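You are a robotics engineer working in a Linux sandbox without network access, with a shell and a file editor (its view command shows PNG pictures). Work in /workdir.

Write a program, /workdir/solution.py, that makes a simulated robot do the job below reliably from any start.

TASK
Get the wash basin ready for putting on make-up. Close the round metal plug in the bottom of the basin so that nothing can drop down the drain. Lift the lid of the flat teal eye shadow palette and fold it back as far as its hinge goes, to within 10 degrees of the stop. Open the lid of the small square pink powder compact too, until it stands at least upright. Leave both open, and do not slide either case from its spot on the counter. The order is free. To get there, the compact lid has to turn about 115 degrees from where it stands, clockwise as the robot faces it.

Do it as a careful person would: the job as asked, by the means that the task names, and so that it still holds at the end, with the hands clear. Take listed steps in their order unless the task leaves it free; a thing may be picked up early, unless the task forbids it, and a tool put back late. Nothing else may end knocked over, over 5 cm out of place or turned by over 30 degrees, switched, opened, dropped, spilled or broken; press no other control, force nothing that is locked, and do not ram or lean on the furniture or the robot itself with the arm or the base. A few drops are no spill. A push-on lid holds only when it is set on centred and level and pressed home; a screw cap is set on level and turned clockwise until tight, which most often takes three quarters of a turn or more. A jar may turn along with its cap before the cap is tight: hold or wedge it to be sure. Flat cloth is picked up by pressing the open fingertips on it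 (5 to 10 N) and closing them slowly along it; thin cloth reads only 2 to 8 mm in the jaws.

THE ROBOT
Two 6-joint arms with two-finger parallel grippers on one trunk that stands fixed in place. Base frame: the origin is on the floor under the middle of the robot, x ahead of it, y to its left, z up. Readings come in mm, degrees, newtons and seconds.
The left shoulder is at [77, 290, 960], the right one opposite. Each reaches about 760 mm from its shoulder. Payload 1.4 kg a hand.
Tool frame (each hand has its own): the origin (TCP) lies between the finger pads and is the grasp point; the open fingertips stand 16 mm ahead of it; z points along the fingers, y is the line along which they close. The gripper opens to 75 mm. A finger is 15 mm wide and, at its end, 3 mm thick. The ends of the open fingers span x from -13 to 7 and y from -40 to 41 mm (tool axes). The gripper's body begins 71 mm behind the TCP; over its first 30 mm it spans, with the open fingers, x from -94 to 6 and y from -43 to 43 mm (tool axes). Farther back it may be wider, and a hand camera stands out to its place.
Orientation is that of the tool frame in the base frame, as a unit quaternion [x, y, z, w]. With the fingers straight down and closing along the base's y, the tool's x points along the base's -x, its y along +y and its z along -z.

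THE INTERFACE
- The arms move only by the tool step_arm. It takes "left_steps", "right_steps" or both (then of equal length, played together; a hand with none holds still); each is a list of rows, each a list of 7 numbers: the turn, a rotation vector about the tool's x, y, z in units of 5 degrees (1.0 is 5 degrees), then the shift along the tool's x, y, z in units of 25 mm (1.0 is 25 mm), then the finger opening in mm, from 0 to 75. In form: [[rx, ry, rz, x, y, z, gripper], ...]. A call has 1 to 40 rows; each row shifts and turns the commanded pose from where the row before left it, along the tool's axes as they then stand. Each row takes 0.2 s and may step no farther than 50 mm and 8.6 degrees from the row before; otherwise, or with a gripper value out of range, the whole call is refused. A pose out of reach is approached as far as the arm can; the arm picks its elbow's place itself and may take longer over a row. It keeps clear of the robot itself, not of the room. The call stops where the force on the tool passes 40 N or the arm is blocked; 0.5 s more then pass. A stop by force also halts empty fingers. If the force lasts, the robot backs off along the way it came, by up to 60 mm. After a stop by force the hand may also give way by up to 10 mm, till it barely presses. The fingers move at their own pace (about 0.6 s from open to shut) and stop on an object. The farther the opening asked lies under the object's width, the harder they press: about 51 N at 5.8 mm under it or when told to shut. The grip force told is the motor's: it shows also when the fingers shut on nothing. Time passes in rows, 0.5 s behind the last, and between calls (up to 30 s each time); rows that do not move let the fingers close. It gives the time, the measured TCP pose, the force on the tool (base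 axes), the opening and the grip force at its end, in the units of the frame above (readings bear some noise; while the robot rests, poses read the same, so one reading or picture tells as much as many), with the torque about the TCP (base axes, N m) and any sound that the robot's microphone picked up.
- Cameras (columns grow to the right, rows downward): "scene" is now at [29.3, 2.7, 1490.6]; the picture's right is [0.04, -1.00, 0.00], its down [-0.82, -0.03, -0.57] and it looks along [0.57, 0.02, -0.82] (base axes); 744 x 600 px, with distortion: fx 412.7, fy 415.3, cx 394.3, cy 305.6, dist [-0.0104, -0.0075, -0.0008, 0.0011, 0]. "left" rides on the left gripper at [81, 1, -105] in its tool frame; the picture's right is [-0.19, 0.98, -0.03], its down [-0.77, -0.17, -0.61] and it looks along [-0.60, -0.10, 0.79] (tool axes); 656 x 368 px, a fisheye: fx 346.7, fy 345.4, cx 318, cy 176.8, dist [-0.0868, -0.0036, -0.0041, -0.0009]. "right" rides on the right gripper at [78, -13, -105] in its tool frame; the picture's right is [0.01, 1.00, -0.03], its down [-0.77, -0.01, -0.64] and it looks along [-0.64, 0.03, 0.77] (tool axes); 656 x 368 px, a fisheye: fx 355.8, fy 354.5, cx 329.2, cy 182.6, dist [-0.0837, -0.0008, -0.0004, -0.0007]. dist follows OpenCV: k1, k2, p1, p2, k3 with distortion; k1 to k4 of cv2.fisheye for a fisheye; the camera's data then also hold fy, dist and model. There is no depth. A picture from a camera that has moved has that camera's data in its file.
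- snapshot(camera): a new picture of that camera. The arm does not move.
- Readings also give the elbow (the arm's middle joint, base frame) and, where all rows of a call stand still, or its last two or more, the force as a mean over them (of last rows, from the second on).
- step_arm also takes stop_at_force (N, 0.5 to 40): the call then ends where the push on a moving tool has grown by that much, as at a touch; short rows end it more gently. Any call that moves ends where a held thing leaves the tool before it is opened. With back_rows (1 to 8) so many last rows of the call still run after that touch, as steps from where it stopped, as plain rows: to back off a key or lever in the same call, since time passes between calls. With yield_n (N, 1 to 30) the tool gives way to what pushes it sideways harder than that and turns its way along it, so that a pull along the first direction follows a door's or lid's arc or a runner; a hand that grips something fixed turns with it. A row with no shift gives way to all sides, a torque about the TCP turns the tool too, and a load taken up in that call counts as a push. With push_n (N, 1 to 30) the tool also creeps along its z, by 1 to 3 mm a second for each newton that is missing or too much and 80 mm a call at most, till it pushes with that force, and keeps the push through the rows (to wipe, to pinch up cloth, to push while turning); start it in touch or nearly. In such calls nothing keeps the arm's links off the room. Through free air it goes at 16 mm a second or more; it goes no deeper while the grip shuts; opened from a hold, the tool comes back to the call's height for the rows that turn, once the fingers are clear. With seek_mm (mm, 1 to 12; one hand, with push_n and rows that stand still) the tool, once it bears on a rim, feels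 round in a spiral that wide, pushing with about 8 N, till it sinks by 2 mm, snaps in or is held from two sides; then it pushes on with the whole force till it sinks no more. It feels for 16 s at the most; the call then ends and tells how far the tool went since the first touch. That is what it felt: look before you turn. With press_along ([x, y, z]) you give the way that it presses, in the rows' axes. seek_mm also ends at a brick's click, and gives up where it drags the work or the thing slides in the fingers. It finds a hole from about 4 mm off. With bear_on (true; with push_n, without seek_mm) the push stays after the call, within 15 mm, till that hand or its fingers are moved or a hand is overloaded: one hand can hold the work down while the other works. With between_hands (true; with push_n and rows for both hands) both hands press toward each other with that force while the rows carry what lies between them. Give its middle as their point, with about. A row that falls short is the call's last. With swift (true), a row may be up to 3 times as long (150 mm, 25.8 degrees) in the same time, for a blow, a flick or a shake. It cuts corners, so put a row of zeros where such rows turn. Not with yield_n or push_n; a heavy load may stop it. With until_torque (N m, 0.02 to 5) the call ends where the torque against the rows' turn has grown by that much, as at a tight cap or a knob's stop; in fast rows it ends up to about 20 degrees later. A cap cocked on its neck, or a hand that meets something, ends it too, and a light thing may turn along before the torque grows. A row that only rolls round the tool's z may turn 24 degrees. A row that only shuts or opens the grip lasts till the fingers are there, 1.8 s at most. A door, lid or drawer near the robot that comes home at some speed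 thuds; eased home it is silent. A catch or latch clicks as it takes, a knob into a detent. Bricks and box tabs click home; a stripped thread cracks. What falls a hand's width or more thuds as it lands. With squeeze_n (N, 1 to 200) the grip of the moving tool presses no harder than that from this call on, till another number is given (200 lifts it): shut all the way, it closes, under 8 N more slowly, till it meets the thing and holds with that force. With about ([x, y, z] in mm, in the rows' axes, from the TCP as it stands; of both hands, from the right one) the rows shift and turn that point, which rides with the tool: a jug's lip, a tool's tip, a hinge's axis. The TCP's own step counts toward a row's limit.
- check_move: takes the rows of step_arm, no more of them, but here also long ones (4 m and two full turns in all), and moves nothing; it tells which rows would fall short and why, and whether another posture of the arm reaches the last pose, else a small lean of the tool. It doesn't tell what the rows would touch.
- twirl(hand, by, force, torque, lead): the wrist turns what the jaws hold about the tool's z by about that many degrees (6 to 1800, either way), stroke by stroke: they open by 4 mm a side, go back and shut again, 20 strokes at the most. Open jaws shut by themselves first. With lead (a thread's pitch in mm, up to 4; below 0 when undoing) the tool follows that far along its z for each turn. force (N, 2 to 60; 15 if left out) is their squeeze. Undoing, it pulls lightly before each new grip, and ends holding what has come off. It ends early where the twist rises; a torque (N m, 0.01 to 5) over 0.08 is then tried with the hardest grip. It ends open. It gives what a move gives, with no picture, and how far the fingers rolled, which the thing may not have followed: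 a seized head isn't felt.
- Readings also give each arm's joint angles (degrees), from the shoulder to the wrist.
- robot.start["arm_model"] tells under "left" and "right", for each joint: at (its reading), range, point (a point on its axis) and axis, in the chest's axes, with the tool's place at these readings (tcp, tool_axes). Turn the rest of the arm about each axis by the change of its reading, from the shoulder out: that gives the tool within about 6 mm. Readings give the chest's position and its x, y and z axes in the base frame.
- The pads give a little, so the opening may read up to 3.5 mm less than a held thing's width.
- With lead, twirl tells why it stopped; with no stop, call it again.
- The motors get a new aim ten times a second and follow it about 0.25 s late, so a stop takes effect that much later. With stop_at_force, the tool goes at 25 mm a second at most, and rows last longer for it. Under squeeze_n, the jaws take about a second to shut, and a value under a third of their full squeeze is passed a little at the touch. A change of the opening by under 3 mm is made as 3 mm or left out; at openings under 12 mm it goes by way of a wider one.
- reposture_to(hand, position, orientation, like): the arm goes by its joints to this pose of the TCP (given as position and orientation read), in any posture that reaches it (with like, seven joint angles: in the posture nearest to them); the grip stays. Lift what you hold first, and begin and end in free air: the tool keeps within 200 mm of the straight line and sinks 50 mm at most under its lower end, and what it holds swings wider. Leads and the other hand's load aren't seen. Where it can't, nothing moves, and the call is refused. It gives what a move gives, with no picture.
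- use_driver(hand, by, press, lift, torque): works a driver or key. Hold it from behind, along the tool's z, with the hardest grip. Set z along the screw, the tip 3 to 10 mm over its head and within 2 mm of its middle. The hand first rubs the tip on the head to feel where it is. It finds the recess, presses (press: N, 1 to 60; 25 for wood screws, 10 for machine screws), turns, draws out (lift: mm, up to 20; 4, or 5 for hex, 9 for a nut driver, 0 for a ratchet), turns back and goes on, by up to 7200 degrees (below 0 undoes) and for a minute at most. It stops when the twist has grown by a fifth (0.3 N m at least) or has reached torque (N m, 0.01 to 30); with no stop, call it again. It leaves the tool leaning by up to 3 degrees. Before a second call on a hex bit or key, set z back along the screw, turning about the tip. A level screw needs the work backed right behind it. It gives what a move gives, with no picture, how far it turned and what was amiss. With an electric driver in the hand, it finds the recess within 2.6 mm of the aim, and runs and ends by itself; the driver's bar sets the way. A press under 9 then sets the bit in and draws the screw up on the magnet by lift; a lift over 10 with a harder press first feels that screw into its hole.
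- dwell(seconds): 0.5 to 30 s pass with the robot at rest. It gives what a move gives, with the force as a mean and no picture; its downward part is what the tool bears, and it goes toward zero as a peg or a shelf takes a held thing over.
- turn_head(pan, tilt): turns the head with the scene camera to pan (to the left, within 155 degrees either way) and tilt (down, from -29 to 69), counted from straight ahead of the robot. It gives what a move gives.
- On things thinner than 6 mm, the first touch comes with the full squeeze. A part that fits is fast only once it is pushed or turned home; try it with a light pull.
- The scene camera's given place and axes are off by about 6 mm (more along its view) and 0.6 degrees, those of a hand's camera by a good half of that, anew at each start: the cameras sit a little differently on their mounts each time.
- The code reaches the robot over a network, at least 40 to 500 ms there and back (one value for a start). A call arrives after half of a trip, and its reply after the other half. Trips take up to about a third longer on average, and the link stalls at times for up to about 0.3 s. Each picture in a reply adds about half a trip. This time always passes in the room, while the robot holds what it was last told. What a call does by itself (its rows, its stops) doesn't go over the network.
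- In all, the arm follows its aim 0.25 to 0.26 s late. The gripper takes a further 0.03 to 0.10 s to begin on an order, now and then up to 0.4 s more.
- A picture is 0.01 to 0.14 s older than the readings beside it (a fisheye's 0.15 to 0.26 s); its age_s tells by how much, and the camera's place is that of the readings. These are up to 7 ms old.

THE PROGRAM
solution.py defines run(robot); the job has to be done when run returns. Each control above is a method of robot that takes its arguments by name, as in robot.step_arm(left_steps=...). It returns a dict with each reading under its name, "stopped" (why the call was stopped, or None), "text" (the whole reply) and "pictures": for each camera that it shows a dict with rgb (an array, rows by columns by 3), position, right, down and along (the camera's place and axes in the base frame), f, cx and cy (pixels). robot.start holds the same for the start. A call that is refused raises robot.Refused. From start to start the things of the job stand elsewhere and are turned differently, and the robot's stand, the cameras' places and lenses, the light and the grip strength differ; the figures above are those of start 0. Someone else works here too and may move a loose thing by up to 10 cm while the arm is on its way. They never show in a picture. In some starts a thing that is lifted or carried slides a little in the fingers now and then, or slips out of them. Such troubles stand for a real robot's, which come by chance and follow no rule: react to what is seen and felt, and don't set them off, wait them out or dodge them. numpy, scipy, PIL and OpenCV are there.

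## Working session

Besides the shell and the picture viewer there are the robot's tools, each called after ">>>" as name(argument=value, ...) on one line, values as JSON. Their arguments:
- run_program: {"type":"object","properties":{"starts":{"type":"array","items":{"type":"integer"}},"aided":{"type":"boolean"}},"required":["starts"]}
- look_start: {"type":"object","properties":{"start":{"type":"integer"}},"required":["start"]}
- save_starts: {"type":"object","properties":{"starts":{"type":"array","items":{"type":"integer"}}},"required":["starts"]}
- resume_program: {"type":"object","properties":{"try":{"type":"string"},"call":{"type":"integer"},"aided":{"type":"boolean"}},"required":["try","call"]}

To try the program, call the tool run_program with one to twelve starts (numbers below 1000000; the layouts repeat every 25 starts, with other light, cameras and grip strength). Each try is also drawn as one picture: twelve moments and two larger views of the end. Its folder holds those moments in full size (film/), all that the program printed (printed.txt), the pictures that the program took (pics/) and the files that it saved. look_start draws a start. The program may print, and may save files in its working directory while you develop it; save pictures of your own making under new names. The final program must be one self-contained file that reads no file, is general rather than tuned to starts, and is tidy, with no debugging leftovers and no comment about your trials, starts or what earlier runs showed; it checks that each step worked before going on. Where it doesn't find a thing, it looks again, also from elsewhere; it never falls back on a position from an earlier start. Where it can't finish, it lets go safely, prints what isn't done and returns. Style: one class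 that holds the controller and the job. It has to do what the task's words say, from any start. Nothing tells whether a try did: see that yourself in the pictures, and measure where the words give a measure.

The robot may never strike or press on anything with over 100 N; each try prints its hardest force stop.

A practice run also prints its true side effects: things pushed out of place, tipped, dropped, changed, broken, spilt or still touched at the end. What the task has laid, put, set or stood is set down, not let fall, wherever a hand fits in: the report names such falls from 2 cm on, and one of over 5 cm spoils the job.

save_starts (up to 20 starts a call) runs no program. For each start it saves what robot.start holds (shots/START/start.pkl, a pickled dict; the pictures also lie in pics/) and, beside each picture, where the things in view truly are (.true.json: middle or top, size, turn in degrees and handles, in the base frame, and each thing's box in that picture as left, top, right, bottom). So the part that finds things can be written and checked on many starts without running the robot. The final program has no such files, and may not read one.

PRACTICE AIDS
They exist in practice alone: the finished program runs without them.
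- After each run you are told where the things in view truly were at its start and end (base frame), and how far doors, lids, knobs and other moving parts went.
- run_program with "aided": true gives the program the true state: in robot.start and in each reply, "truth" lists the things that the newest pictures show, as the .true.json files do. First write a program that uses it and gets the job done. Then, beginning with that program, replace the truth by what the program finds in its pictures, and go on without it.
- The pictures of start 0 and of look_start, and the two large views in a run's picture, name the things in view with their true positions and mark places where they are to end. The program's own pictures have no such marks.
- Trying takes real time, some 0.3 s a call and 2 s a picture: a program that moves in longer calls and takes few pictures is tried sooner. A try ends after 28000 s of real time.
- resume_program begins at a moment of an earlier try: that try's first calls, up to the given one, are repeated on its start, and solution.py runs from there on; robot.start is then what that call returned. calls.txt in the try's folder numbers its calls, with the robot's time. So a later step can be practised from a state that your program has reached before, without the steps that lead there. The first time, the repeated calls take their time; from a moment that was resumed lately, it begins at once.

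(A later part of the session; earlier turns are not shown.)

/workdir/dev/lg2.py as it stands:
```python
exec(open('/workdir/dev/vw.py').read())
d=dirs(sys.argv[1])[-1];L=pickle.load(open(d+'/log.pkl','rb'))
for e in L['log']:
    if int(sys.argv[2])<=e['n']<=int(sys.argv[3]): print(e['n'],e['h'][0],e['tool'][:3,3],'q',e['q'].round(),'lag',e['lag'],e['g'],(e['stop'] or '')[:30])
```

```bash
cd /workdir && cat src/e_case.py; cat src/dbg.py; cat dev/j8.py dev/j10.py dev/tr
```

```text
    # ---- gripping a case

    @staticmethod
    def lifting_grips(case):
        if case.kind == "compact":
            choices = [(0, 0, X), (0, 0, Y)]
        else:
            end = CASE_SIZE[case.kind][0] * case.scale / 2 - 10
            choices = product([side * x for x in (30, 42, end) for side in (-1, 1)], (-8, -4, 0, 4, 8), [Y])
        grips = []
        for (x, roll, across), lean, side, deepest in product(choices, range(-60, 61, 4), (1, -1), (12, 9)):
            depth = deepest + abs(lean) / 20 - 1.1 * abs(roll)
            if depth > 5:
                grip = edge_grip(case, x, lean, side, depth, roll=roll, across=across)
                grips.append(changed(grip, cost=grip.cost + 0.5 * abs(roll) + 14 - depth))
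        return grips

    @staticmethod
    def lid_places(case):
        end = CASE_SIZE[case.kind][0] * case.scale / 2 - 12
        places = (0,) if case.kind == "compact" else (0, -end / 2, end / 2, -end, end)
        return product(places, range(-70, 71, 5), (1, -1))

    def setting_grips(self, case):
        """Pinches on the lid's faces for setting the case down, each with the lid at some angle to the counter."""
        upright = 6 if case.kind == "compact" else 25
        stances = {130: 28, STOP + TIPPED: 0, 103: upright, 88: 30, 75: 32, 62: 35, 53: 38, 45: 45}  # angle: cost
        grips = [face_grip(case, *place, stance) for place in self.lid_places(case) for stance in stances]
        return [changed(grip, cost=grip.cost + stances[grip.lid],
                        later=[standing(changed(case, lid=grip.lid), grip.lid, max(0, STOP - grip.lid)) @ grip.frame])
                for grip in grips]

    def folding_grips(self, case):
        places = [place for place in self.lid_places(case) if abs(place[0]) < 35]
        pushes = product(places, (6, 12, 18, 26, 34)) if case.kind == "palette" else ()
        spreads = product(places, (33, 38, 44, 50, 56, 63, 70))
        return [lid_spread(case, *way) for way in spreads] + [lid_push(case, *way) for way in pushes]

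    @staticmethod
    def passing_grips(held, up):
        """Pinches on the lid (up = 1) or on the base of a held case that keep clear of the holder's fingers."""
        def pinch(x, lean, side):
            grip = edge_grip(held, x, lean, side, depth, up, roll)
            return changed(grip, cost=grip.cost + 3 * max(0, 9 - finger_gap(grip.frame, inverse(held.frame))))

        if up < 0:
            places, depth, roll = (-18, 18, -21, 21), 8 * held.scale, 0.7
        else:
            places, depth, roll = ((-22, 22, -34, 34), 6.5, 2) if held.kind == "palette" else ((0,), 7, -2)
        return [min((pinch(x, lean, side) for x in places), key=lambda grip: grip.cost)
                for lean, side in product((-34, -17, 17, 34), (1, -1))]

    def best_grip(self, frame, grips, hands=HANDS):
        """The hand and the grip that suit a case in this pose best; without any, the score is minus infinity."""
        best = SimpleNamespace(score=-np.inf)
        for grip, hand in product(sorted(grips, key=lambda grip: grip.cost), hands):
            postures = [joints_for(hand, frame @ tool) for tool in (grip.frame, *grip.later[-1:])]
            slack = min(self.slack(q) for q in postures)
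            score = min(slack, 25) - 2 * max(0, 14 - slack) - grip.cost
            if slack > 3 and score > best.score:
                gap = min(self.clearance(hand, q) for q in (*postures, joints_for(hand, frame @ grip.way[0])))
                score -= max(0, 35 - gap) + 5 * max(0, 19 - gap)
                in_reach = (self.slack(joints_for(hand, frame @ tool)) > 2 for tool in grip.way)
                if gap > 0 and score > best.score and all(in_reach):
                    best = changed(grip, hand=hand, score=score)
        return best

    def approach(self, case, grip, any_lid=False):
        """Follows a grip's way in, steering by the hand's camera. Returns the case as last seen."""
        def placed(tool):
            swing = case.lid * (case.lid > NEARLY_SHUT) - grip.lid if grip.part in ("lid", "faces") else 0
            return case.frame @ lid_swing(case, swing) @ tool

        def missing(tool):
            return apply(inverse(placed(tool)) @ self.tool(hand), TIP) - TIP

        if grip.score == -np.inf:
            raise RuntimeError(f"the {case.kind} is out of the fingers' reach")
        hand, planned, tight = grip.hand, case, grip.span * case.scale > TIGHT
        self.opening[hand] = 75.0
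        start = inverse(case.frame) @ self.aside(hand, case.frame @ stand_off(case, grip))
        self.travel(hand, self.posture(hand, case.frame @ start))
        case = self.track(hand, case, FAR, least=0.25 if case.lid else 0.4, any_lid=any_lid)
        self.held = {holder: with_lid(held, case.lid) for holder, held in self.held.items()}
        if self.held and abs(case.lid - grip.lid) > 20:
            raise RuntimeError("the lid doesn't stand as expected")
        self.homes.setdefault(case.kind, planned)
        if tight:
            self.open_wide(hand)
        self.opening[hand] = grip.opening
        outward = grip.normal @ grip.frame[:3, :3]
        self.exits[hand] = outward + unit(EYE - TIP)
        for share in (0.2, 0.65) if grip.rise > 10 else (0, 0.3, 0.65):
            self.settle(hand, placed((1 - share) * start + share * grip.way[0]), tries=2, within=4, mm=15)
            case = self.track(hand, case, NEAR)
        self.untouched = self.seen, case
        resting, way, index, again = case, [*grip.way, grip.way[-1]], 0, False
        for _ in range(len(way) + 13):
            target = placed(way[index])
            along = unit(np.cross(target[:3, 1], target[:3, :3] @ outward))
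            target[:3, 3] += along * np.clip((apply(self.tool(hand), TIP) - apply(target, TIP)) @ along, -1, 1)
            self.settle(hand, target, tries=3, mm=4)
            case = self.track(hand, case, NEAR, least=0 if index else 0.18)
            if tight and not self.held and np.hypot(*twist(inverse(resting.frame) @ case.frame)[:2]) > 8:
                self.tries_left = 0
                raise RuntimeError(f"the {case.kind} is too wide for the jaws and tips under them")
            if tight and index >= len(way) - 2 and missing(way[index]) @ outward > 2.5:
                self.press_on(hand, case.frame[:3, :3] @ grip.normal * (-6 if self.held else -8))
                case = self.track(hand, case, NEAR, least=0)
            miss = missing(way[index])
            caught = grip.span > 0 and miss @ outward > 5.5 and not (tight and 2 < index < len(way) - 2)
            if caught and again:
                index, again = 0, False
            else:
                again = caught or (not again and index == 0 and np.linalg.norm(miss * [1, 2, 1]) > 6)
                index += not again
            if index >= len(way) - (np.linalg.norm(miss) < 3):
                return case
        raise RuntimeError(f"the {hand} fingers don't get round the {case.kind}")

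    def take(self, case, grip, any_lid=False):
        """Pinches the case. Returns where it stood before it was touched, as this arm reads it."""
        case, hand = self.approach(case, grip, any_lid), grip.hand
        expected = grip.span * case.scale
        width = self.grip(hand, max(0, expected - 9), squeeze_n=20) + 0.4
        short, on_fingers = width < expected - 6, self.held and width > expected + 2.5
        if short or on_fingers:
            self.grip(hand, grip.opening)
            self.settle(hand, self.tool(hand) @ pose((-6 if short else 4) * unit(self.exits[hand])), tries=2, mm=4)
            width = self.grip(hand, max(0, expected - 9), squeeze_n=20) + 0.4
        if abs(width - expected) > 2.5 + 0.04 * expected * (not self.held):
            raise RuntimeError(f"the {hand} hand has missed the {case.kind}")
        if not self.held and not case.lid:
            case = rescaled(self.seen, case, width / grip.span)
        width = self.grip(hand, 0, squeeze_n=200)
        self.held[hand] = changed(case, frame=inverse(self.tool(hand)) @ case.frame, grip=grip, width=width)
        self.review(hand)
        return rescaled(*self.untouched, case.scale).frame

    def review(self, hand, swing=3):
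        """Looks how the case lies in the hand. Only a hand on the lid's faces sees how far it is open."""
        held = self.held[hand]
        if held.grip.part == "faces":
            self.held[hand], spread = clamped(held, swing)
            case = self.track(hand, self.carried(hand), spread, least=0)
        else:
            case = changed(self.track(hand, self.carried(hand), NEAR, least=0), lid=held.lid)
        if case.support > 0.3:
            self.held[hand] = changed(case, frame=inverse(self.tool(hand)) @ case.frame)
        return self.held[hand]

    def carried(self, hand):
        return changed(self.held[hand], frame=self.tool(hand) @ self.held[hand].frame)

    def release(self, hand):
        """Lets go of what the hand holds, if anything, and draws the fingers away from the work."""
        self.grip(hand, self.held.pop(hand).grip.opening if hand in self.held else 75)
        self.withdraw(hand)

    def withdraw(self, hand):
        if hand in self.exits:
            away = self.aside(hand, self.aim[hand] @ pose(70 * unit(self.exits.pop(hand))))
            self.move(hand, *[chain(hand, self.posture(hand, tool))[0] for tool in self.line(hand, away, mm=10)])

    def lift(self, hand, height=40):
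        start, aim = self.tool(hand), self.aim[hand]
        self.move(hand, pose(50 * Z) @ aim, mm=5)
        if self.tool(hand)[2, 3] < start[2, 3] + 12:
            self.move(hand, aim)
            self.release(hand)
            raise RuntimeError("the case doesn't come off the counter")
        self.move(hand, self.aside(hand, pose((height - 30) * Z) @ self.aim[hand] @ pose(-20 * Z)), mm=10)

    def set_down(self, hand, home, stance):
        """Stands the case on a spot, front edge first and its lid at this angle to the counter, and lets go."""
        def over(height, droop=0):
            return pose(height * Z) @ home @ standing(held, stance, droop) @ inverse(held.frame)

        held = self.held[hand]
        above = over(42, max(0, held.lid - stance)) @ pose(30 * unit(EYE - TIP))
        self.travel(hand, self.posture(hand, self.aside(hand, above)))
        held = self.review(hand, swing=12 + (STOP - held.lid) / 3)
        pivot, droop = apply(held.frame, hinge(held)), max(0, held.lid - stance)
        self.settle(hand, over(14, droop), pivot)
        for angle in np.arange(droop, 10, -12):
            self.settle(hand, over(2, angle), pivot, tries=1, mm=3)
        for height in (-3, -9, -15):
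            self.settle(hand, over(height), pivot, tries=1, mm=2)
            if apply(self.tool(hand), pivot)[2] > apply(over(height), pivot)[2] + 3.5:
                break
        self.lids[held.kind] = min(stance, held.lid, STOP)
        self.release(hand)

    # ---- working with both hands

    def meeting(self, holder, held, grips, swing):
        """The other hand's best grip on a held case, with the posture in which the holder offers it."""
        hand = OTHER[holder]
        now = np.r_[self.joints(holder), self.joints(hand)]

        def stations(grip):
            hold, half = inverse(held.frame), lid_swing(held, swing / 2)
            away = pose(35 * grip.normal) @ grip.frame @ pose(35 * unit(EYE - TIP))
            return [(hold, grip.frame), (inverse(half) @ hold, half @ grip.frame),
                    (hold, stand_off(held, grip)), (inverse(half) @ hold, half @ away)]

        def merit(frame, index, floor):
            score = -grips[index].cost - from_box(frame[:3, 3], [320, -150, 980], [450, 150, 1200])
            score -= 60 * (held.lid > 30) * max(0, -0.1 - (frame @ turn(X, -swing / 2))[2, 2])
            postures, ease = [], 30
            for side, tool in zip((holder, hand) * 4, np.concatenate(tools[index])):
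                q = joints_for(side, frame @ tool)
                ease = min(ease, self.slack(q), 82 - abs(q[4] - 90), 165 - q[2])
                postures.append((side, q))
                if score + 1.5 * ease < floor:
                    return -np.inf
            score += 1.5 * ease - 0.02 * np.abs(np.r_[postures[0][1], postures[1][1]] - now).sum()
            if score > floor:
                gap = min(sphere_gap(self.spheres(*a), self.spheres(*b)) for a, b in zip(postures[::2], postures[1::2]))
                score += min(0, gap - 25) + min(0, *(self.clearance(*item) - 50 for item in postures))
            return score

        tools, found = [stations(grip) for grip in grips], [(-100, pose(), 0)] * 4
        for rotation in Rotation.random(2500, self.chance).as_matrix():
            frame = pose(self.chance.uniform([330, -120, 990], [440, 120, 1180]), rotation)
            found += [(merit(frame, index, found[3][0]), frame, index) for index in range(len(grips))]
            found = sorted(found, key=lambda item: -item[0])[:4]
        for size, rank in product(np.linspace(1, 0.2, 150), range(4)):
            score, frame, index = found[rank]
            frame = nudge(size * self.chance.normal(size=6) * np.repeat([20, 10], 3), frame[:3, 3]) @ frame
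            found[rank] = max(found[rank], (merit(frame, index, score), frame, index), key=lambda item: item[0])
        score, frame, index = max(found, key=lambda item: item[0])
        return changed(grips[index], hand=hand, score=score, offer=joints_for(holder, frame @ inverse(held.frame)))

    def base_grips(self, held, setting):
        """Pinches on the base, the dearer the worse the other hand can reach the lid's faces later on."""
        grips, faces = self.passing_grips(held, -1), [face_grip(held, *setting.place, AJAR)]
        for grip in grips:
            ajar = changed(held, frame=inverse(grip.frame), lid=AJAR)
            grip.cost += max(0, 20 - self.meeting(OTHER[setting.hand], ajar, faces, STOP - AJAR).score)
        return grips

    def join(self, holder, grips, swing=0, any_lid=False):
        """The free hand takes one of these grips on the case that the holder has."""
        grip = self.meeting(holder, self.held[holder], grips, swing)
        if grip.score + grip.cost < -15:
            raise RuntimeError("the hands find no place to meet")
        self.travel(grip.hand, PARKED)
        self.travel(holder, grip.offer)
        self.review(holder)
        self.take(self.carried(holder), grip, any_lid)

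    def unfold(self, upper, angle):
        """Turns the lid, which the upper hand holds, and the base apart until they stand at this angle."""
        paths, half = {}, (angle - self.held[upper].lid) / 2
        for hand, held in self.held.items():
            swings = np.linspace(0, half if hand == upper else -half, 20)
            paths[hand] = [self.aim[hand] @ held.frame @ lid_swing(held, swing) @ inverse(held.frame)
                           for swing in swings]
        if self.follow(paths):
            raise RuntimeError("the hands were stopped while turning the lid")
        self.held = {hand: with_lid(held, angle) for hand, held in self.held.items()}

    def next_hold(self, setting, unsure):
        """Gives the base to the lower hand, and turns the lid farther with a new grip of the upper one."""
        upper, lower = setting.hand, OTHER[setting.hand]
        if lower not in self.held:
            self.release(lower)
            self.join(upper, self.base_grips(self.review(upper), setting), any_lid=unsure)
        self.release(upper)
        held = self.review(lower)
        if held.lid < 35:
            self.join(lower, self.passing_grips(held, 1), AJAR - held.lid, unsure)
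            self.unfold(upper, AJAR)
            for squeeze in (6, 200):  # seats the base anew, so that no strain is left to shut the lid
                self.grip(lower, 0, squeeze_n=squeeze)
        else:
            self.join(lower, [face_grip(held, *setting.place, held.lid)], STOP - held.lid, unsure)
            self.unfold(upper, STOP - 2)

    def open_in_hands(self, setting):
        """Opens the lifted case between the hands, until the one that is to set it down carries it by the lid."""
        upper, troubles = setting.hand, 0
        for _ in range(14):
            try:
                self.next_hold(setting, unsure=troubles > 0)
                troubles = 0
            except RuntimeError as trouble:
                troubles += 1
                if troubles > 5 or not self.held:
                    raise
                print(f"Trying again, as {trouble}.")
            if upper in self.held and self.held[upper].grip.part == "faces":
                self.release(OTHER[upper])
                return self.travel(OTHER[upper], PARKED)
        raise RuntimeError("the hands don't get the lid open")

import pickle,time,traceback
np.set_printoptions(precision=1,suppress=True,linewidth=200)
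_print=print
def print(*a,file=None):
    _print(*a,file=Dev.F) if not Dev.F.closed else _print(*a)
class Spy:
    def __init__(s,r): s.r=r;s.start=r.start;s.Refused=r.Refused;s.n=0;s.truth={};s.first={};s.note(r.start)
    def note(s,res):
        for t in res.get('truth',[]) or []:
            n=t['name']
            if n=='compact lid': n='plid' if np.linalg.norm(np.subtract(t['handles'][0],t['pivot']))>65 else 'clid'
            s.truth[n]=dict(t,n=s.n);s.first.setdefault(n,t)
    def __getattr__(s,k):
        def f(**a):
            res=getattr(s.r,k)(**a);s.n+=1;s.note(res)
            for l in res['text'].split('\n'):
                if k!='snapshot' and l.strip() and not l.startswith(('left_','right_','time_s','chest','head','stops so')) and 'allow a turn' not in l: print(s.n,'TEXT',l[:150])
            return res
        return f
class Dev(Basin):
    F=open('track.txt','w');LOG=[];VIEWS=[];MARKS={}
    def follow(s,paths,**k):
        r=Basin.follow(s,paths,**k)
        for h in paths: s.LOG.append(dict(n=s.robot.n,t=s.state['time_s'],h=h,aim=s.aim[h],tool=s.tool(h),q=s.joints(h),lag=s.lag(h),g=s.width(h),stop=r))
        return r
    def look(s,name):
        v=Basin.look(s,name)
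        s.VIEWS.append(dict(v.__dict__,name=name,rgb=v.rgb.astype(np.uint8),n=s.robot.n,truth=dict(s.robot.truth),tools={h:s.tool(h) for h in HANDS},widths={h:s.width(h) for h in HANDS}))
        return v
    def track(s,h,case,*a,**k):
        try: f=Basin.track(s,h,case,*a,**k)
        finally: s.VIEWS[-1]['guess']=vars(case)
        s.VIEWS[-1]['fit']=vars(f);T=inverse(f.frame)@(s.tool(h) if h in HANDS else case.frame@pose(-TIP));y=T[:3,1]*np.sign(T[np.argmax(np.abs(T[:3,1])),1]);t=s.robot.truth.get(f.kind[0]+'lid',{})
        print(s.robot.n,h[0],f'sup {f.support:.2f} k{f.scale:.3f} L{f.lid:.0f}',apply(T,TIP),'y',np.degrees(y).round().astype(int),h in HANDS and s.width(h),t.get('now'),file=s.F)
        return f
    def take(s,case,grip,*a,**k):
        T=getattr(grip,'frame',np.eye(4));print('TAKE',case.kind,getattr(grip,'hand',0),apply(T,TIP),T[:3,2]*100,'score',np.round(grip.score))
        return Basin.take(s,case,grip,*a,**k)
    def set_down(s,h,home,stance):
        s.mark('down%d'%s.robot.n,args=(h,home,stance));k=s.held[h].kind
        Basin.set_down(s,h,home,stance);print('DOWN',k,round(stance))
    def where(s,k):
        t=s.robot.truth.get(k[0]+'lid');t0=s.robot.first.get(k[0]+'lid')
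        if not t: return ''
        c=[np.add(x['pivot'],np.cross(Z,x['axis'])*CASE_SIZE[k][1]/2) for x in (t0,t)]
        return 'true %.0f off %s yaw %.0f'%(t['now'],(c[1]-c[0]).round(),np.degrees(np.arctan2(np.cross(t0['axis'],t['axis'])[2],np.dot(t0['axis'],t['axis']))))
    def from_above(s,case):
        f=Basin.from_above(s,case);e=inverse(case.frame)@f.frame
        print('SEEN',f.kind,'lid %.0f'%f.lid,(f.frame-case.frame)[:2,3].round(),twist(e)[2].round(),s.where(f.kind));return f
    def turning_plan(s,case,spot,deg,ease):
        h=s.homes.get(case.kind,case).frame;r=Basin.turning_plan(s,case,spot,deg,ease)
        print('AT',(case.frame-h)[:2,3].round(),twist(inverse(h)@case.frame)[2].round(),s.where(case.kind))
        if r[1]: f=case.frame@r[1].motion;print('  PLAN',deg,'cost %.0f'%r[0],r[1].point[:2].round(),'to',(f-h)[:2,3].round(),twist(inverse(h)@f)[2].round())
        return r
    def approach(s,case,grip,*a):
        if hasattr(grip,'stroke'): print('  WAY',apply(grip.frame,TIP),grip.frame[:3,2]*100,grip.stroke,'score %.0f'%grip.score)
        return Basin.approach(s,case,grip,*a)
    def fold_back(s,case):
        s.mark('spread%d'%s.robot.n,args=(case,));print('SPREAD');Basin.fold_back(s,case)
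    def open_in_hands(s,setting):
        s.mark('up%d'%s.robot.n,args=(setting,));print('SETTING',setting.place,setting.lid,round(setting.score));return Basin.open_in_hands(s,setting)
    def survey(s):
        Basin.survey(s)
        if 'tip-out tray' in s.robot.truth: e=inverse(s.true_room())@s.room;print('ROOM',e[:3,3],twist(e)[2].round(1))
        s.mark('plug')
    def press_down(s,h,target,force):
        r=Basin.press_down(s,h,target,force);print('PRESS',h,force,'aim',apply(target,TIP),'level %.0f'%r);return r
    def open_case(s,kind):
        s.mark(kind);return Basin.open_case(s,kind)
    def mark(s,tag,**extra):
        print('MARK',tag,s.robot.n,s.state['time_s'])
        s.MARKS[tag]=(s.state['time_s'],pickle.dumps(dict({k:v for k,v in s.__dict__.items() if k not in('robot','state','seen')},**extra)))
    def true_room(s):
        T=s.robot.truth;o=np.array(T['basin stopper']['centre'],float);v=np.array(T['tip-out tray']['axis'],float);v=unit(v*np.sign(v[1]))
        return pose(o+97*Z,np.column_stack([np.cross(v,Z),v,Z]))
    def tell(s,*names):
        print('     true',*[' '.join(f'{k} {t[k]}' for k in('centre','now','yaw','tilt') if k in t)+' |' for t in(s.robot.truth.get(n,{}) for n in names)])
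def run(robot):
    b=Dev(Spy(robot))
    if 'RESUME' in globals(): b.__dict__.update(pickle.loads(RESUME))
    try: job(b)
    except Exception: print(''.join(l for l in traceback.format_exc().splitlines(True)[-9:] if '^^' not in l))
    pickle.dump(dict(log=b.LOG,marks=b.MARKS),open('log.pkl','wb'));pickle.dump(b.VIEWS,open('views.pkl','wb'));b.F.close();print(' '*3000)
_drop=cap_drop
def cap_drop(*a):
    r=_drop(*a);print('DROP',r);return r
def job(b):
    b.survey()
    b.attempt("palette", b.open_case, "palette")
def job(b):
    k=b.args[0].kind
    b.attempt(k,b.open_case,k)
#!/bin/sh
# tr RUN [all]: the dev log of each start of a run
cd /workdir; for D in $(ls -d runs/$1*); do echo "== $D $(tail -1 $D/calls.txt)"; if [ -n "$2" ]; then cat $D/track.txt; else grep -v ' sup \|^MARK\|^TAKE' $D/track.txt; fi | cut -c1-200; done
```

```bash
cd /workdir && cat src/d_job.py; dev/tr 094_start130 all | tail -45; cat dev/fits.py
```

```text
    # ---- finding things

    def spot(self, kind):
        """Finds a shut case with the head's camera, turning the head and the arms aside if need be."""
        for attempt, pan in enumerate((None, 15, 45, -15)):
            if pan is not None:
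                self.state.update(self.robot.turn_head(pan=pan, tilt=52))
            if attempt > 1:
                self.follow({hand: self.sweep(hand, PARKED - [0, 0, 8 * attempt, 0, 0, 0]) for hand in HANDS})
            view = self.look("scene")
            case = spot_case(view, kind, USUAL_COUNTER_HEIGHT)
            if case is not None:
                return changed(case, tab=tab_evidence(view, case))
        raise RuntimeError(f"the {kind} is nowhere to be seen")

    def spot_again(self, case):
        """Finds the shut palette after it has turned by less than a right angle."""
        found = self.spot(case.kind)
        return changed(found, frame=found.frame @ turn(Z, 180 * (found.frame[:3, 1] @ case.frame[:3, 1] < 0)))

    def survey(self):
        """Sets the room's frame: over the plug on the counter's level, x toward the taps."""
        self.calibrate()
        palette, compact = (self.spot(kind).frame[:3, 3] for kind in CASE_SIZE)
        view = self.first_view = self.seen
        plug, clearness = spot_plug(view, (palette + compact) / 2 - PLUG_DEPTH * Z, 230)
        if clearness < 0.025:
            raise RuntimeError("the plug is nowhere to be seen")
        heading = edge_heading(view, plug + PLUG_DEPTH * Z)
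        turns = [spin(2, heading + quarter * np.pi / 2) for quarter in range(4)]
        self.room = pose(plug + PLUG_DEPTH * Z, max(turns, key=lambda r: r[:, 1] @ (palette - compact)))
        self.bottle_front = max(20, apply(inverse(self.room), compact)[0] + 55)

    def calibrate(self):
        """Raises the hands and finds how their cameras sit, from the fingertips against changing backgrounds."""
        views = {hand: [] for hand in HANDS}
        for swing in (60, 45, 30, 15, 0):
            self.follow({hand: self.sweep(hand, PARKED + [0, 0, 0, swing, 0, 0]) for hand in HANDS})
            for hand in HANDS:
                views[hand].append(self.look(hand))
        for hand, (*others, view) in views.items():
            light = np.percentile([each.rgb.max(-1) for each in (*others, view)], 75, axis=0)
            self.mount[hand] = fit_mount(view, light, inverse(self.tool(hand)) @ view.camera)

    def track(self, name, case, spread, least=0.18, any_lid=False):
        """The case as a new picture shows it; the columns of spread are the changes that are to be expected."""
        view = self.look(name)
        rough = match_case(view, case, spread, any_lid) if case.lid or any_lid or spread.max() > 5 else case
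        fit = fit_case(view, rough, np.clip(spread, -5, 5), (5, 3, 3) if rough.lid else (12, 6, 4, 3))
        if fit.support < 0.7 and rough is case:
            other = fit_case(view, match_case(view, case, 2 * spread), spread, (8, 4, 3))
            fit = other if other.miss < fit.miss - 0.15 else fit
        if fit.support < least:
            raise RuntimeError(f"the {name} camera has lost the {case.kind}")
        return fit

    @staticmethod
    def nearer_hand(case):
        return min(HANDS, key=lambda hand: np.linalg.norm(case.frame[:3, 3] - shoulder(hand)))

    def inspect(self, kind):
        """Finds a case and, from close by, the side that bears its tab."""
        case = self.spot(kind)
        centre = apply(case.frame, LID_TOP * Z)
        hand = self.nearer_hand(case)
        postures, tab = self.viewpoints(hand, centre), case.tab
        for _ in range(4):
            if not postures:
                break
            self.travel(hand, postures[0])
            close = self.track(hand, case, FAR, least=0.5)
            tab = tab + tab_evidence(self.seen, close)
            if np.diff(np.sort(tab))[-1] > 0.12:
                break
            eyes = [apply(chain(hand, q)[0], EYE) for q in postures]
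            postures = [q for q, eye in zip(postures, eyes) if np.linalg.norm(eye - eyes[0]) > 50]
        self.travel(hand, PARKED)
        if np.linalg.norm(self.spot(kind).frame[:3, 3] - case.frame[:3, 3]) > 5:
            raise RuntimeError(f"the {kind} has been moved")
        return changed(case, frame=case.frame @ turn(Z, 90 * np.argmax(tab)))

    def off_wall(self, case):
        """The case shifted by as little as its lid needs to fold back beside the wall."""
        lid = apply(lid_swing(case, STOP), rounded_box(*CASE_SIZE[case.kind], HINGE_HEIGHT, LID_TOP) * case.scale)
        excess = max(0, apply(inverse(self.room) @ case.frame, lid)[:, 1].max() - SIDE_WALL)
        return changed(case, frame=pose(-excess * self.room[:3, 1]) @ case.frame)

    def from_above(self, case):
        """The case where the head's camera sees it on the counter, with the arms out of the way."""
        for hand in HANDS:
            self.travel(hand, PARKED)
        return self.track("scene", case, ON_COUNTER, least=0.15, any_lid=True)

84 r sup 0.96 k1.034 L0 [21.6  0.2  6.8] y [ 0 57 -2] 56.3 -0.0
TAKE compact left [ 0.   1.6 13.5] [-29.2  -3.3 -95.6] score 37.0
86 l sup 0.93 k1.034 L0 [-0.3  6.2 87.1] y [ 1 57  2] 75.0 -0.0
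88 l sup 0.94 k1.034 L0 [ 2.1  3.4 70.5] y [ 0 57 -3] 75.0 -0.0
90 l sup 0.93 k1.034 L0 [ 2.7  1.2 50.8] y [ 0 57 -2] 75.0 -0.0
92 l sup 0.95 k1.034 L0 [ 0.7  1.3 35.2] y [ 0 57 -6] 75.0 -0.0
96 l sup 0.97 k1.034 L0 [ 1.8  2.1 13.6] y [ 1 57 -2] 75.0 -0.0
99 l sup 0.96 k1.034 L0 [ 1.8  1.8 13.5] y [ 1 57 -3] 58.8 -0.0
105 r sup 0.89 k1.034 L59 [21.5  0.3  6.5] y [ 0 57  0] 56.3 59.3
108 r sup 0.88 k1.034 L60 [21.7  1.8  5.7] y [ 0 57  0] 56.3 59.3
TAKE compact left [  0.  -12.5  47.3] [-25.9 -48.3 -83.7] score 33.0
110 l sup 0.80 k1.034 L58 [ 49.1  26.3 108.6] y [  1  48 -31] 75.0 59.3
113 l sup 0.71 k1.034 L58 [61.6 14.2 88.9] y [ -1  48 -31] 39.9 59.4
115 l sup 0.67 k1.034 L59 [47.1  8.9 86.6] y [  1  49 -30] 39.9 59.4
117 l sup 0.81 k1.034 L59 [32.9  3.6 72.5] y [  0  49 -29] 39.9 59.4
121 l sup 0.77 k1.034 L59 [19.4 -4.4 59.9] y [  0  49 -29] 39.9 59.4
124 l sup 0.70 k1.034 L60 [  1.1 -10.8  46.8] y [  0  49 -29] 39.9 59.4
127 l sup 0.71 k1.034 L59 [  1.3 -12.2  48. ] y [ -1  49 -30] 5.5 59.1
MARK down131 131 214.7
133 l sup 0.76 k1.034 L117 [  0.9 -50.7  45.7] y [-1 51 25] 5.2 115.0
DOWN compact 119
143 s sup 1.00 k1.062 L114 [-0.6  1.6  0. ] y [-3 57  0] False 115.0
SEEN compact lid 114 [1. 1.] -3.0 true 115 off [1. 1. 0.] yaw -2
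MARK palette 145 244.1
148 l sup 0.80 k1.044 L0 [-72.8  29.1  74.2] y [ -5  42 -39] 75.0 -0.0
AT [0. 0.] 0.0 true -0 off [0. 0. 0.] yaw 0
  PLAN 69 cost 81 [68. 20.] to [-12. -25.] 46.0
AT [0. 0.] 0.0 true -0 off [0. 0. 0.] yaw 0
  PLAN -59 cost 82 [-68.  20.] to [-5. 11.] -20.0
152 l sup 0.50 k1.044 L0 [90.3 71.3 69.4] y [ 23 -26  46] 75.0 -0.0
155 l sup 0.42 k1.044 L0 [89.3 52.3 59.2] y [ 22 -27  46] 0.0 -0.0
158 l sup 0.29 k1.044 L0 [85.1 31.5 46.2] y [ 23 -27  45] 0.0 -0.0
162 l sup 0.36 k1.044 L0 [81.2 20.2 35.2] y [ 23 -27  45] 0.0 -0.0
166 l sup 0.41 k1.044 L0 [80.4 20.4 20.8] y [ 23 -25  46] 0.0 -0.0
170 l sup 0.35 k1.044 L0 [80.  20.7 20.7] y [ 23 -24  47] 0.0 -0.0
Trying again: opening the palette, as the palette is nowhere to be seen.
MARK palette 192 336.2
Trying again: opening the palette, as the palette is nowhere to be seen.
MARK palette 205 351.4
208 r sup 0.95 k0.894 L0 [-52.5  64.5 149.4] y [ 44 -27  24] 75.0 -0.0
TAKE palette left [-42.   1.  11.] [-82.9  -7.8 -55.4] score 1.0
Not done: opening the palette, as the left camera has lost the palette.
Trying again: putting the shut palette straight, as the palette is nowhere to be seen.
Trying again: putting the shut palette straight, as the palette is nowhere to be seen.
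Not done: putting the shut palette straight, as the palette is nowhere to be seen.
# fits.py RUN [n ...] : overlays of the tracked fits
exec(open('/workdir/dev/vw.py').read())
d=dirs(sys.argv[1])[-1];V=[v for v in views(d) if (str(v.n) in sys.argv[2:] if sys.argv[2:] else hasattr(v,'guess'))];ims=[]
for v in V:
    im=bgr(v)
    if hasattr(v,'guess'): dots(im,outline(v,SimpleNamespace(**getattr(v,'fit',v.guess)))[1][::2],(0,0,255) if hasattr(v,'fit') else (0,255,255))
    ims.append(cv2.resize(im,(520,292),interpolation=cv2.INTER_AREA) if v.fisheye else crop(im,np.array(im.shape[1::-1])/2-[0,60],520,292,.9)[0])
sheet(ims,min(3,len(ims)),[v.tag for v in V])
```

```bash
cd /workdir && for r in 085 086 087 088 089 090 091 092 093 094; do for D in $(ls -d runs/${r}_* 2>/dev/null); do if grep -q '^AT' $D/track.txt 2>/dev/null; then echo "== $D"; grep '^AT\|PLAN\|WAY.*None\|^SEEN pal' $D/track.txt | awk '!s[$0]++' | cut -c1-110; fi; done; done | tail -150
```

```text
== runs/090_start30
AT [0. 0.] 0.0 true -0 off [0. 0. 0.] yaw 0
  PLAN 69 cost 64 [66. 20.] to [-11. -19.] 34.0
  PLAN -59 cost 54 [53. 36.] to [13. -4.] -20.0
AT [18. -9.] -24.0 true -0 off [17. -8.  0.] yaw -25
  PLAN -34.0 cost 25 [-52. -35.] to [3. 9.] -58.0
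AT [ 14. -10.] -68.0 true -0 off [ 15. -11.   0.] yaw -68
  PLAN -14.0 cost 21 [-37. -36.] to [10.  0.] -82.0
AT [ 6. 31.] -116.0 true -0 off [ 6. 32. -2.] yaw -116
  PLAN -14.0 cost 88 [-66.  19.] to [15. 31.] -130.0
AT [ 7. 31.] -116.0 true -0 off [ 7. 32. -2.] yaw -117
  PLAN -14.0 cost 94 [-53. -35.] to [13. 39.] -130.0
AT [12. 39.] -125.0 true -0 off [13. 41. -2.] yaw -125
  PLAN 14 cost 71 [-66. -20.] to [14. 31.] -111.0
AT [22. 28.] -119.0 true -0 off [22. 29. -2.] yaw -119
  PLAN 14.0 cost 81 [-66. -19.] to [25. 20.] -105.0
AT [31. 15.] -116.0 true -0 off [31. 15. -2.] yaw -115
  PLAN 14.0 cost 93 [-20.  35.] to [19.  2.] -102.0
SEEN palette lid 47 [ 7. -7.] 1.0 true 45 off [ -3. -18.   0.] yaw 1
  WAY [ 0.  11.7 44. ] [ 17.4 -83.3 -52.5] None score -107
SEEN palette lid 113 [ 11. -16.] 7.0 true 115 off [ -0. -27.  -1.] yaw 7
== runs/090_start41
AT [0. 0.] 0.0 true -0 off [0. 0. 0.] yaw 0
  PLAN 14 cost 25 [-65. -19.] to [ 3. -9.] 14.0
AT [19. -9.] 3.0 true -0 off [ 19. -10.  -1.] yaw 4
  PLAN 14.0 cost 65 [-36.  35.] to [ 11. -17.] 17.0
AT [  8. -20.] 14.0 true -0 off [  7. -21.   2.] yaw 14
  PLAN 14.0 cost 51 [-36.  35.] to [  2. -29.] 28.0
AT [  4. -30.] 23.0 true -0 off [  4. -31.   2.] yaw 24
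  PLAN 14.0 cost 87 [ 20. -35.] to [  8. -22.] 30.0
SEEN palette lid 117 [5. 4.] 9.0 true 115 off [ 5. -0. -1.] yaw 2
== runs/090_start49
AT [0. 0.] 0.0 true -0 off [0. 0. 0.] yaw 0
  PLAN 49 cost 52 [-64. -19.] to [ -3. -21.] 33.0
  PLAN -84 cost 92 [ 64. -19.] to [-12.  13.] -28.0
AT [ 0. -0.] 0.0 true -0 off [ 0. -1.  0.] yaw 1
  PLAN 49 cost 53 [-64. -19.] to [ -3. -21.] 33.0
  PLAN -84 cost 91 [ 64. -19.] to [-12.  13.] -28.0
AT [-2. -1.] 7.0 true -0 off [-2. -1.  0.] yaw 7
  PLAN 44 cost 45 [-64. -19.] to [ -3. -20.] 36.0
  PLAN -94 cost 91 [ 64. -19.] to [-17.  12.] -24.0
AT [ 13. -24.] 23.0 true -0 off [ 12. -22.   1.] yaw 24
  PLAN 19.0 cost 78 [-35.  34.] to [ -1. -32.] 42.0
AT [  2. -29.] 40.0 true -0 off [  1. -27.   1.] yaw 41
  PLAN 14.0 cost 40 [ 19. -34.] to [ 15. -15.] 54.0
SEEN palette lid 117 [4. 5.] -1.0 true 115 off [ 6.  5. -1.] yaw 1
== runs/091_start73
AT [0. 0.] 0.0 true -0 off [0. 0. 0.] yaw 0
  PLAN 49 cost 29 [-56.  38.] to [14.  8.] 25.0
  PLAN -59 cost 24 [-56. -38.] to [-19.  -1.] -30.0
AT [-13.   9.] -31.0 true -0 off [-13.   9.   0.] yaw -31
  PLAN -29.0 cost 21 [21. 38.] to [4. 8.] -46.0
AT [7. 8.] -44.0 true -0 off [6. 7. 1.] yaw -44
  PLAN -14.0 cost 11 [-56. -38.] to [-1. 13.] -58.0
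== runs/092_start103
AT [0. 0.] 0.0 true -0 off [0. 0. 0.] yaw 0
  PLAN -44 cost 41 [20. 36.] to [9. 3.] -7.0
AT [24. -1.] -11.0 true -0 off [23.  0.  0.] yaw -10
  PLAN -34.0 cost 12 [-36. -35.] to [-3.  0.] -45.0
SEEN palette lid 55 [-1.  1.] -0.0 true 55 off [-2. -1.  0.] yaw -1
SEEN palette lid 116 [ 3. -1.] -5.0 true 115 off [ 2. -2.  0.] yaw -6
== runs/092_start104
AT [4. 9.] -4.0 true -0 off [4. 9. 0.] yaw -4
  PLAN 14 cost 13 [-56.  38.] to [-0.  1.] 10.0
  PLAN -84 cost 45 [56. 38.] to [-19.  -6.] -46.0
== runs/092_start105
AT [0. 0.] 0.0 true -0 off [0. 0. 0.] yaw 0
  PLAN 69 cost 74 [68. 20.] to [-11. -18.] 34.0
  PLAN -59 cost 77 [-68.  20.] to [-5. 11.] -20.0
AT [-12. -31.] 20.0 true -0 off [-12. -31.  -1.] yaw 19
  PLAN 49.0 cost 68 [-55.  37.] to [ 10. -16.] 60.0
AT [  9. -10.] 54.0 true -0 off [ 8. -9. -2.] yaw 53
  PLAN 14.0 cost 36 [ 37. -36.] to [ -0. -17.] 68.0
AT [  5. -13.] 60.0 true -0 off [  4. -12.  -2.] yaw 60
  PLAN 14.0 cost 26 [ 54. -36.] to [  0. -21.] 74.0
SEEN palette lid 49 [ 4. -6.] -1.0 true 47 off [-12. -22.   0.] yaw -1
  WAY [ 0.  11.5 46.5] [ 17.4 -83.6 -52. ] None score -108
SEEN palette lid 113 [11. -7.] -2.0 true 115 off [ -6. -23.   0.] yaw -1
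== runs/092_start111
AT [0. 0.] 0.0 true -0 off [0. 0. 0.] yaw 0
  PLAN 44 cost 34 [-64. -19.] to [ 14. -13.] 29.0
  PLAN -59 cost 33 [52. 35.] to [-11. -17.] -29.0
AT [-14. -18.] -20.0 true -0 off [-14. -19.   0.] yaw -20
  PLAN -39.0 cost 26 [-52. -35.] to [ 1. -7.] -46.0
SEEN palette lid 117 [-3.  8.] 4.0 true 115 off [-4.  5. -1.] yaw 1
== runs/093_start114
AT [-228. -233.] 131.0 true -0 off [ -81. -204. -114.] yaw -51
== runs/093_start116
AT [0. 0.] 0.0 true -0 off [0. 0. 0.] yaw 0
  PLAN 14 cost 25 [-66. -20.] to [ 3. -8.] 14.0
AT [11. -5.] 2.0 true -0 off [11. -5. -1.] yaw 2
  PLAN 14.0 cost 55 [-53.  36.] to [  6. -13.] 16.0
AT [  6. -11.] 12.0 true -0 off [  5. -12.   2.] yaw 12
  PLAN 14.0 cost 29 [-53.  36.] to [  3. -20.] 26.0
AT [ -5. -35.] 14.0 true -0 off [ -6. -36.   2.] yaw 16
  PLAN 14.0 cost 77 [ 20. -36.] to [  4. -20.] 28.0
SEEN palette lid 117 [4. 5.] 4.0 true 115 off [ 3.  2. -1.] yaw 1
== runs/093_start118
AT [0. 0.] 0.0 true -0 off [0. 0. 0.] yaw 0
  PLAN 64 cost 54 [-69. -20.] to [ -9. -17.] 32.0
  PLAN -69 cost 66 [ 69. -20.] to [-6. 13.] -23.0
AT [ -1. -12.] 17.0 true -0 off [ -1. -12.   0.] yaw 16
  PLAN 49.0 cost 51 [ 55. -37.] to [ 9. -7.] 33.0
AT [ 7. -7.] 31.0 true -0 off [ 7. -7.  0.] yaw 31
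  PLAN 34.0 cost 42 [-38.  37.] to [-10. -14.] 54.0
AT [ 3. -5.] 41.0 true -0 off [ 3. -5.  0.] yaw 40
  PLAN 24.0 cost 28 [ 38. -37.] to [ 9. -2.] 49.0
AT [10.  3.] 50.0 true -0 off [9. 2. 0.] yaw 49
  PLAN 14.0 cost 29 [-37.  36.] to [ 1. -4.] 64.0
SEEN palette lid 117 [-14.   3.] -3.0 true 115 off [-16.   5.   0.] yaw -3
SEEN palette lid 117 [-13.   3.] -4.0 true 115 off [-16.   5.   0.] yaw -3
== runs/093_start123
AT [0. 0.] 0.0 true -0 off [0. 0. 0.] yaw 0
  PLAN 39 cost 30 [-56.  37.] to [15.  9.] 26.0
  PLAN -49 cost 22 [38. 37.] to [18.  7.] -25.0
AT [23.  6.] -35.0 true -0 off [23.  6.  1.] yaw -37
  PLAN -14.0 cost 19 [-20. -37.] to [6. 9.] -49.0
AT [ 27. -10.] -45.0 true -0 off [ 26. -12.   2.] yaw -46
  PLAN 84 cost 38 [ 38. -37.] to [-14.   2.] 11.0
  PLAN -14 cost 40 [-20. -37.] to [11. -5.] -59.0
AT [ 12. -12.] -0.0 true -0 off [ 13. -12.   1.] yaw -1
  PLAN 39.0 cost 40 [-70. -21.] to [14. 12.] 39.0
== runs/094_start124
AT [0. 0.] 0.0 true -0 off [0. 0. 0.] yaw 0
  PLAN 49 cost 51 [-65. -19.] to [ -3. -21.] 33.0
  PLAN -84 cost 83 [ 65. -19.] to [-12.  13.] -28.0
AT [  3. -11.] 2.0 true -0 off [  3. -12.   0.] yaw 2
  PLAN 49.0 cost 66 [-36.  35.] to [-17. -16.] 26.0
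AT [-14. -15.] 22.0 true -0 off [-16. -15.   1.] yaw 21
  PLAN 29.0 cost 17 [ 51. -34.] to [-3. -2.] 46.0
SEEN palette lid 117 [ 6. -0.] -1.0 true 115 off [ 8. -1. -1.] yaw -1
== runs/094_start130
AT [0. 0.] 0.0 true -0 off [0. 0. 0.] yaw 0
  PLAN 69 cost 81 [68. 20.] to [-12. -25.] 46.0
  PLAN -59 cost 82 [-68.  20.] to [-5. 11.] -20.0
== runs/094_start148
AT [0. 0.] 0.0 true -0 off [0. 0. 0.] yaw 0
  PLAN 44 cost 25 [ 21. -37.] to [-17.  -3.] 15.0
  PLAN -54 cost 22 [55. 37.] to [12.  2.] -18.0
AT [27.  2.] -20.0 true -0 off [27.  3.  0.] yaw -20
  PLAN -34.0 cost 13 [-38. -37.] to [1. 3.] -54.0
AT [-3.  8.] -41.0 true -0 off [-4.  8.  0.] yaw -41
  PLAN -14.0 cost 13 [-55. -37.] to [-12.  13.] -55.0
AT [ -9. -11.] -51.0 true -0 off [-10. -11.   1.] yaw -52
  PLAN 51.459883651713476 cost 23 [ 38. -37.] to [-19.  -2.] -34.0
AT [-20.  -5.] -36.0 true -0 off [-21.  -5.   0.] yaw -37
  PLAN 36.48200737318974 cost 20 [-55.  37.] to [ 4. -5.] -0.0
```

```bash
cd /workdir && python dev/fits.py 094_start130 146 148 152 158 166 170 183 184 185 186; sed -n 165,190p runs/094_start130/calls.txt | cut -c1-150; ls runs/094_start130 runs/094_start130/film; python dev/lg2.py 094_start130 168 184
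```

```text
165 293.9 s step_arm
166 294.0 s snapshot
167 295.7 s step_arm
168 297.2 s step_arm
169 298.6 s step_arm
170 298.7 s snapshot
171 301.5 s step_arm
172 303.1 s step_arm
173 305.5 s step_arm
174 307.0 s step_arm
175 309.4 s step_arm
176 311.9 s step_arm
177 314.5 s step_arm
178 316.8 s step_arm
179 320.4 s step_arm
180 320.5 s snapshot
181 322.2 s turn_head
182 322.3 s snapshot
183 324.3 s turn_head
184 325.9 s step_arm
185 326.0 s snapshot
186 328.3 s turn_head
187 329.4 s step_arm
188 329.6 s snapshot
189 331.4 s step_arm
190 333.3 s step_arm
runs/094_start130:
calls.txt
film
film.png
log.pkl
pics
printed.txt
solution.py
track.txt
views.pkl

runs/094_start130/film:
00_0s.png
01_44s.png
02_67s.png
03_117s.png
04_192s.png
05_291s.png
06_336s.png
07_365s.png
08_392s.png
09_407s.png
10_421s.png
11_436s.png
168 l [740.2 261.8 826.4] q [ 10.  68.  57.  -0. 104. -65.] lag [ 0.2  0.8  1.   0.9 -0.4 -0.2] 0.0 
169 l [740.4 261.5 826.2] q [ 10.  68.  57.  -1. 104. -65.] lag [ 0.2  0.8  0.9  1.5 -0.6 -0.1] 0.0 
171 l [724.  254.5 826.1] q [ 11.  64.  63.  -1. 104. -65.] lag [ 0.6  0.9  0.5  2.9 -0.8  0. ] 0.0 
172 l [723.3 253.  826.3] q [ 11.  64.  62.   1. 103. -65.] lag [ 0.5  0.9  0.8  2.4 -1.6  0.1] 0.0 
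173 l [708.9 236.1 825.5] q [ 13.  61.  69.  -3. 104. -64.] lag [ 0.6  0.6  1.6  2.9 -0.9  0.4] 0.0 
174 l [708.7 236.3 825.8] q [ 13.  61.  69.  -3. 104. -64.] lag [ 0.6  0.6  1.3  3.8 -0.9  0.3] 0.0 
175 l [691.5 224.6 825.6] q [ 14.  58.  74.  -5. 106. -63.] lag [ 0.8  0.9  1.   3.5 -0.8  0.5] 0.0 
176 l [680.4 205.5 826.7] q [ 17.  57.  76.  -6. 108. -62.] lag [ 0.8  1.2  0.6  3.1 -0.9  0.7] 0.0 
177 l [680.2 208.7 863.9] q [ 17.  53.  75.   1. 108. -62.] lag [ 0.2 -0.8  0.   0.4 -0.3 -0.2] 0.0 
178 l [650.1 225.1 928.8] q [ 16.  39.  84.   4. 107. -62.] lag [-0.  -0.8  0.9  0.3 -0.3 -0.7] 0.0 
179 l [ 348.6  184.5 1362.3] q [ 11. -33.  98.   9.  70.   0.] lag [ 0.6  1.2 -1.1  1.4 -0.2 -0.1] 0.0 
184 l [ 284.3  196.4 1468. ] q [ 11. -34.  83.   9.  70.   0.] lag [ 0.7  1.5 -2.   1.1  0.3 -0.4] 0.0 
184 r [ 287.7 -191.6 1466. ] q [ 13. -33.  82.  10.  71.  -1.] lag [-1.4  0.8 -1.3 -0.1 -1.4  0.6] 75.0 
```

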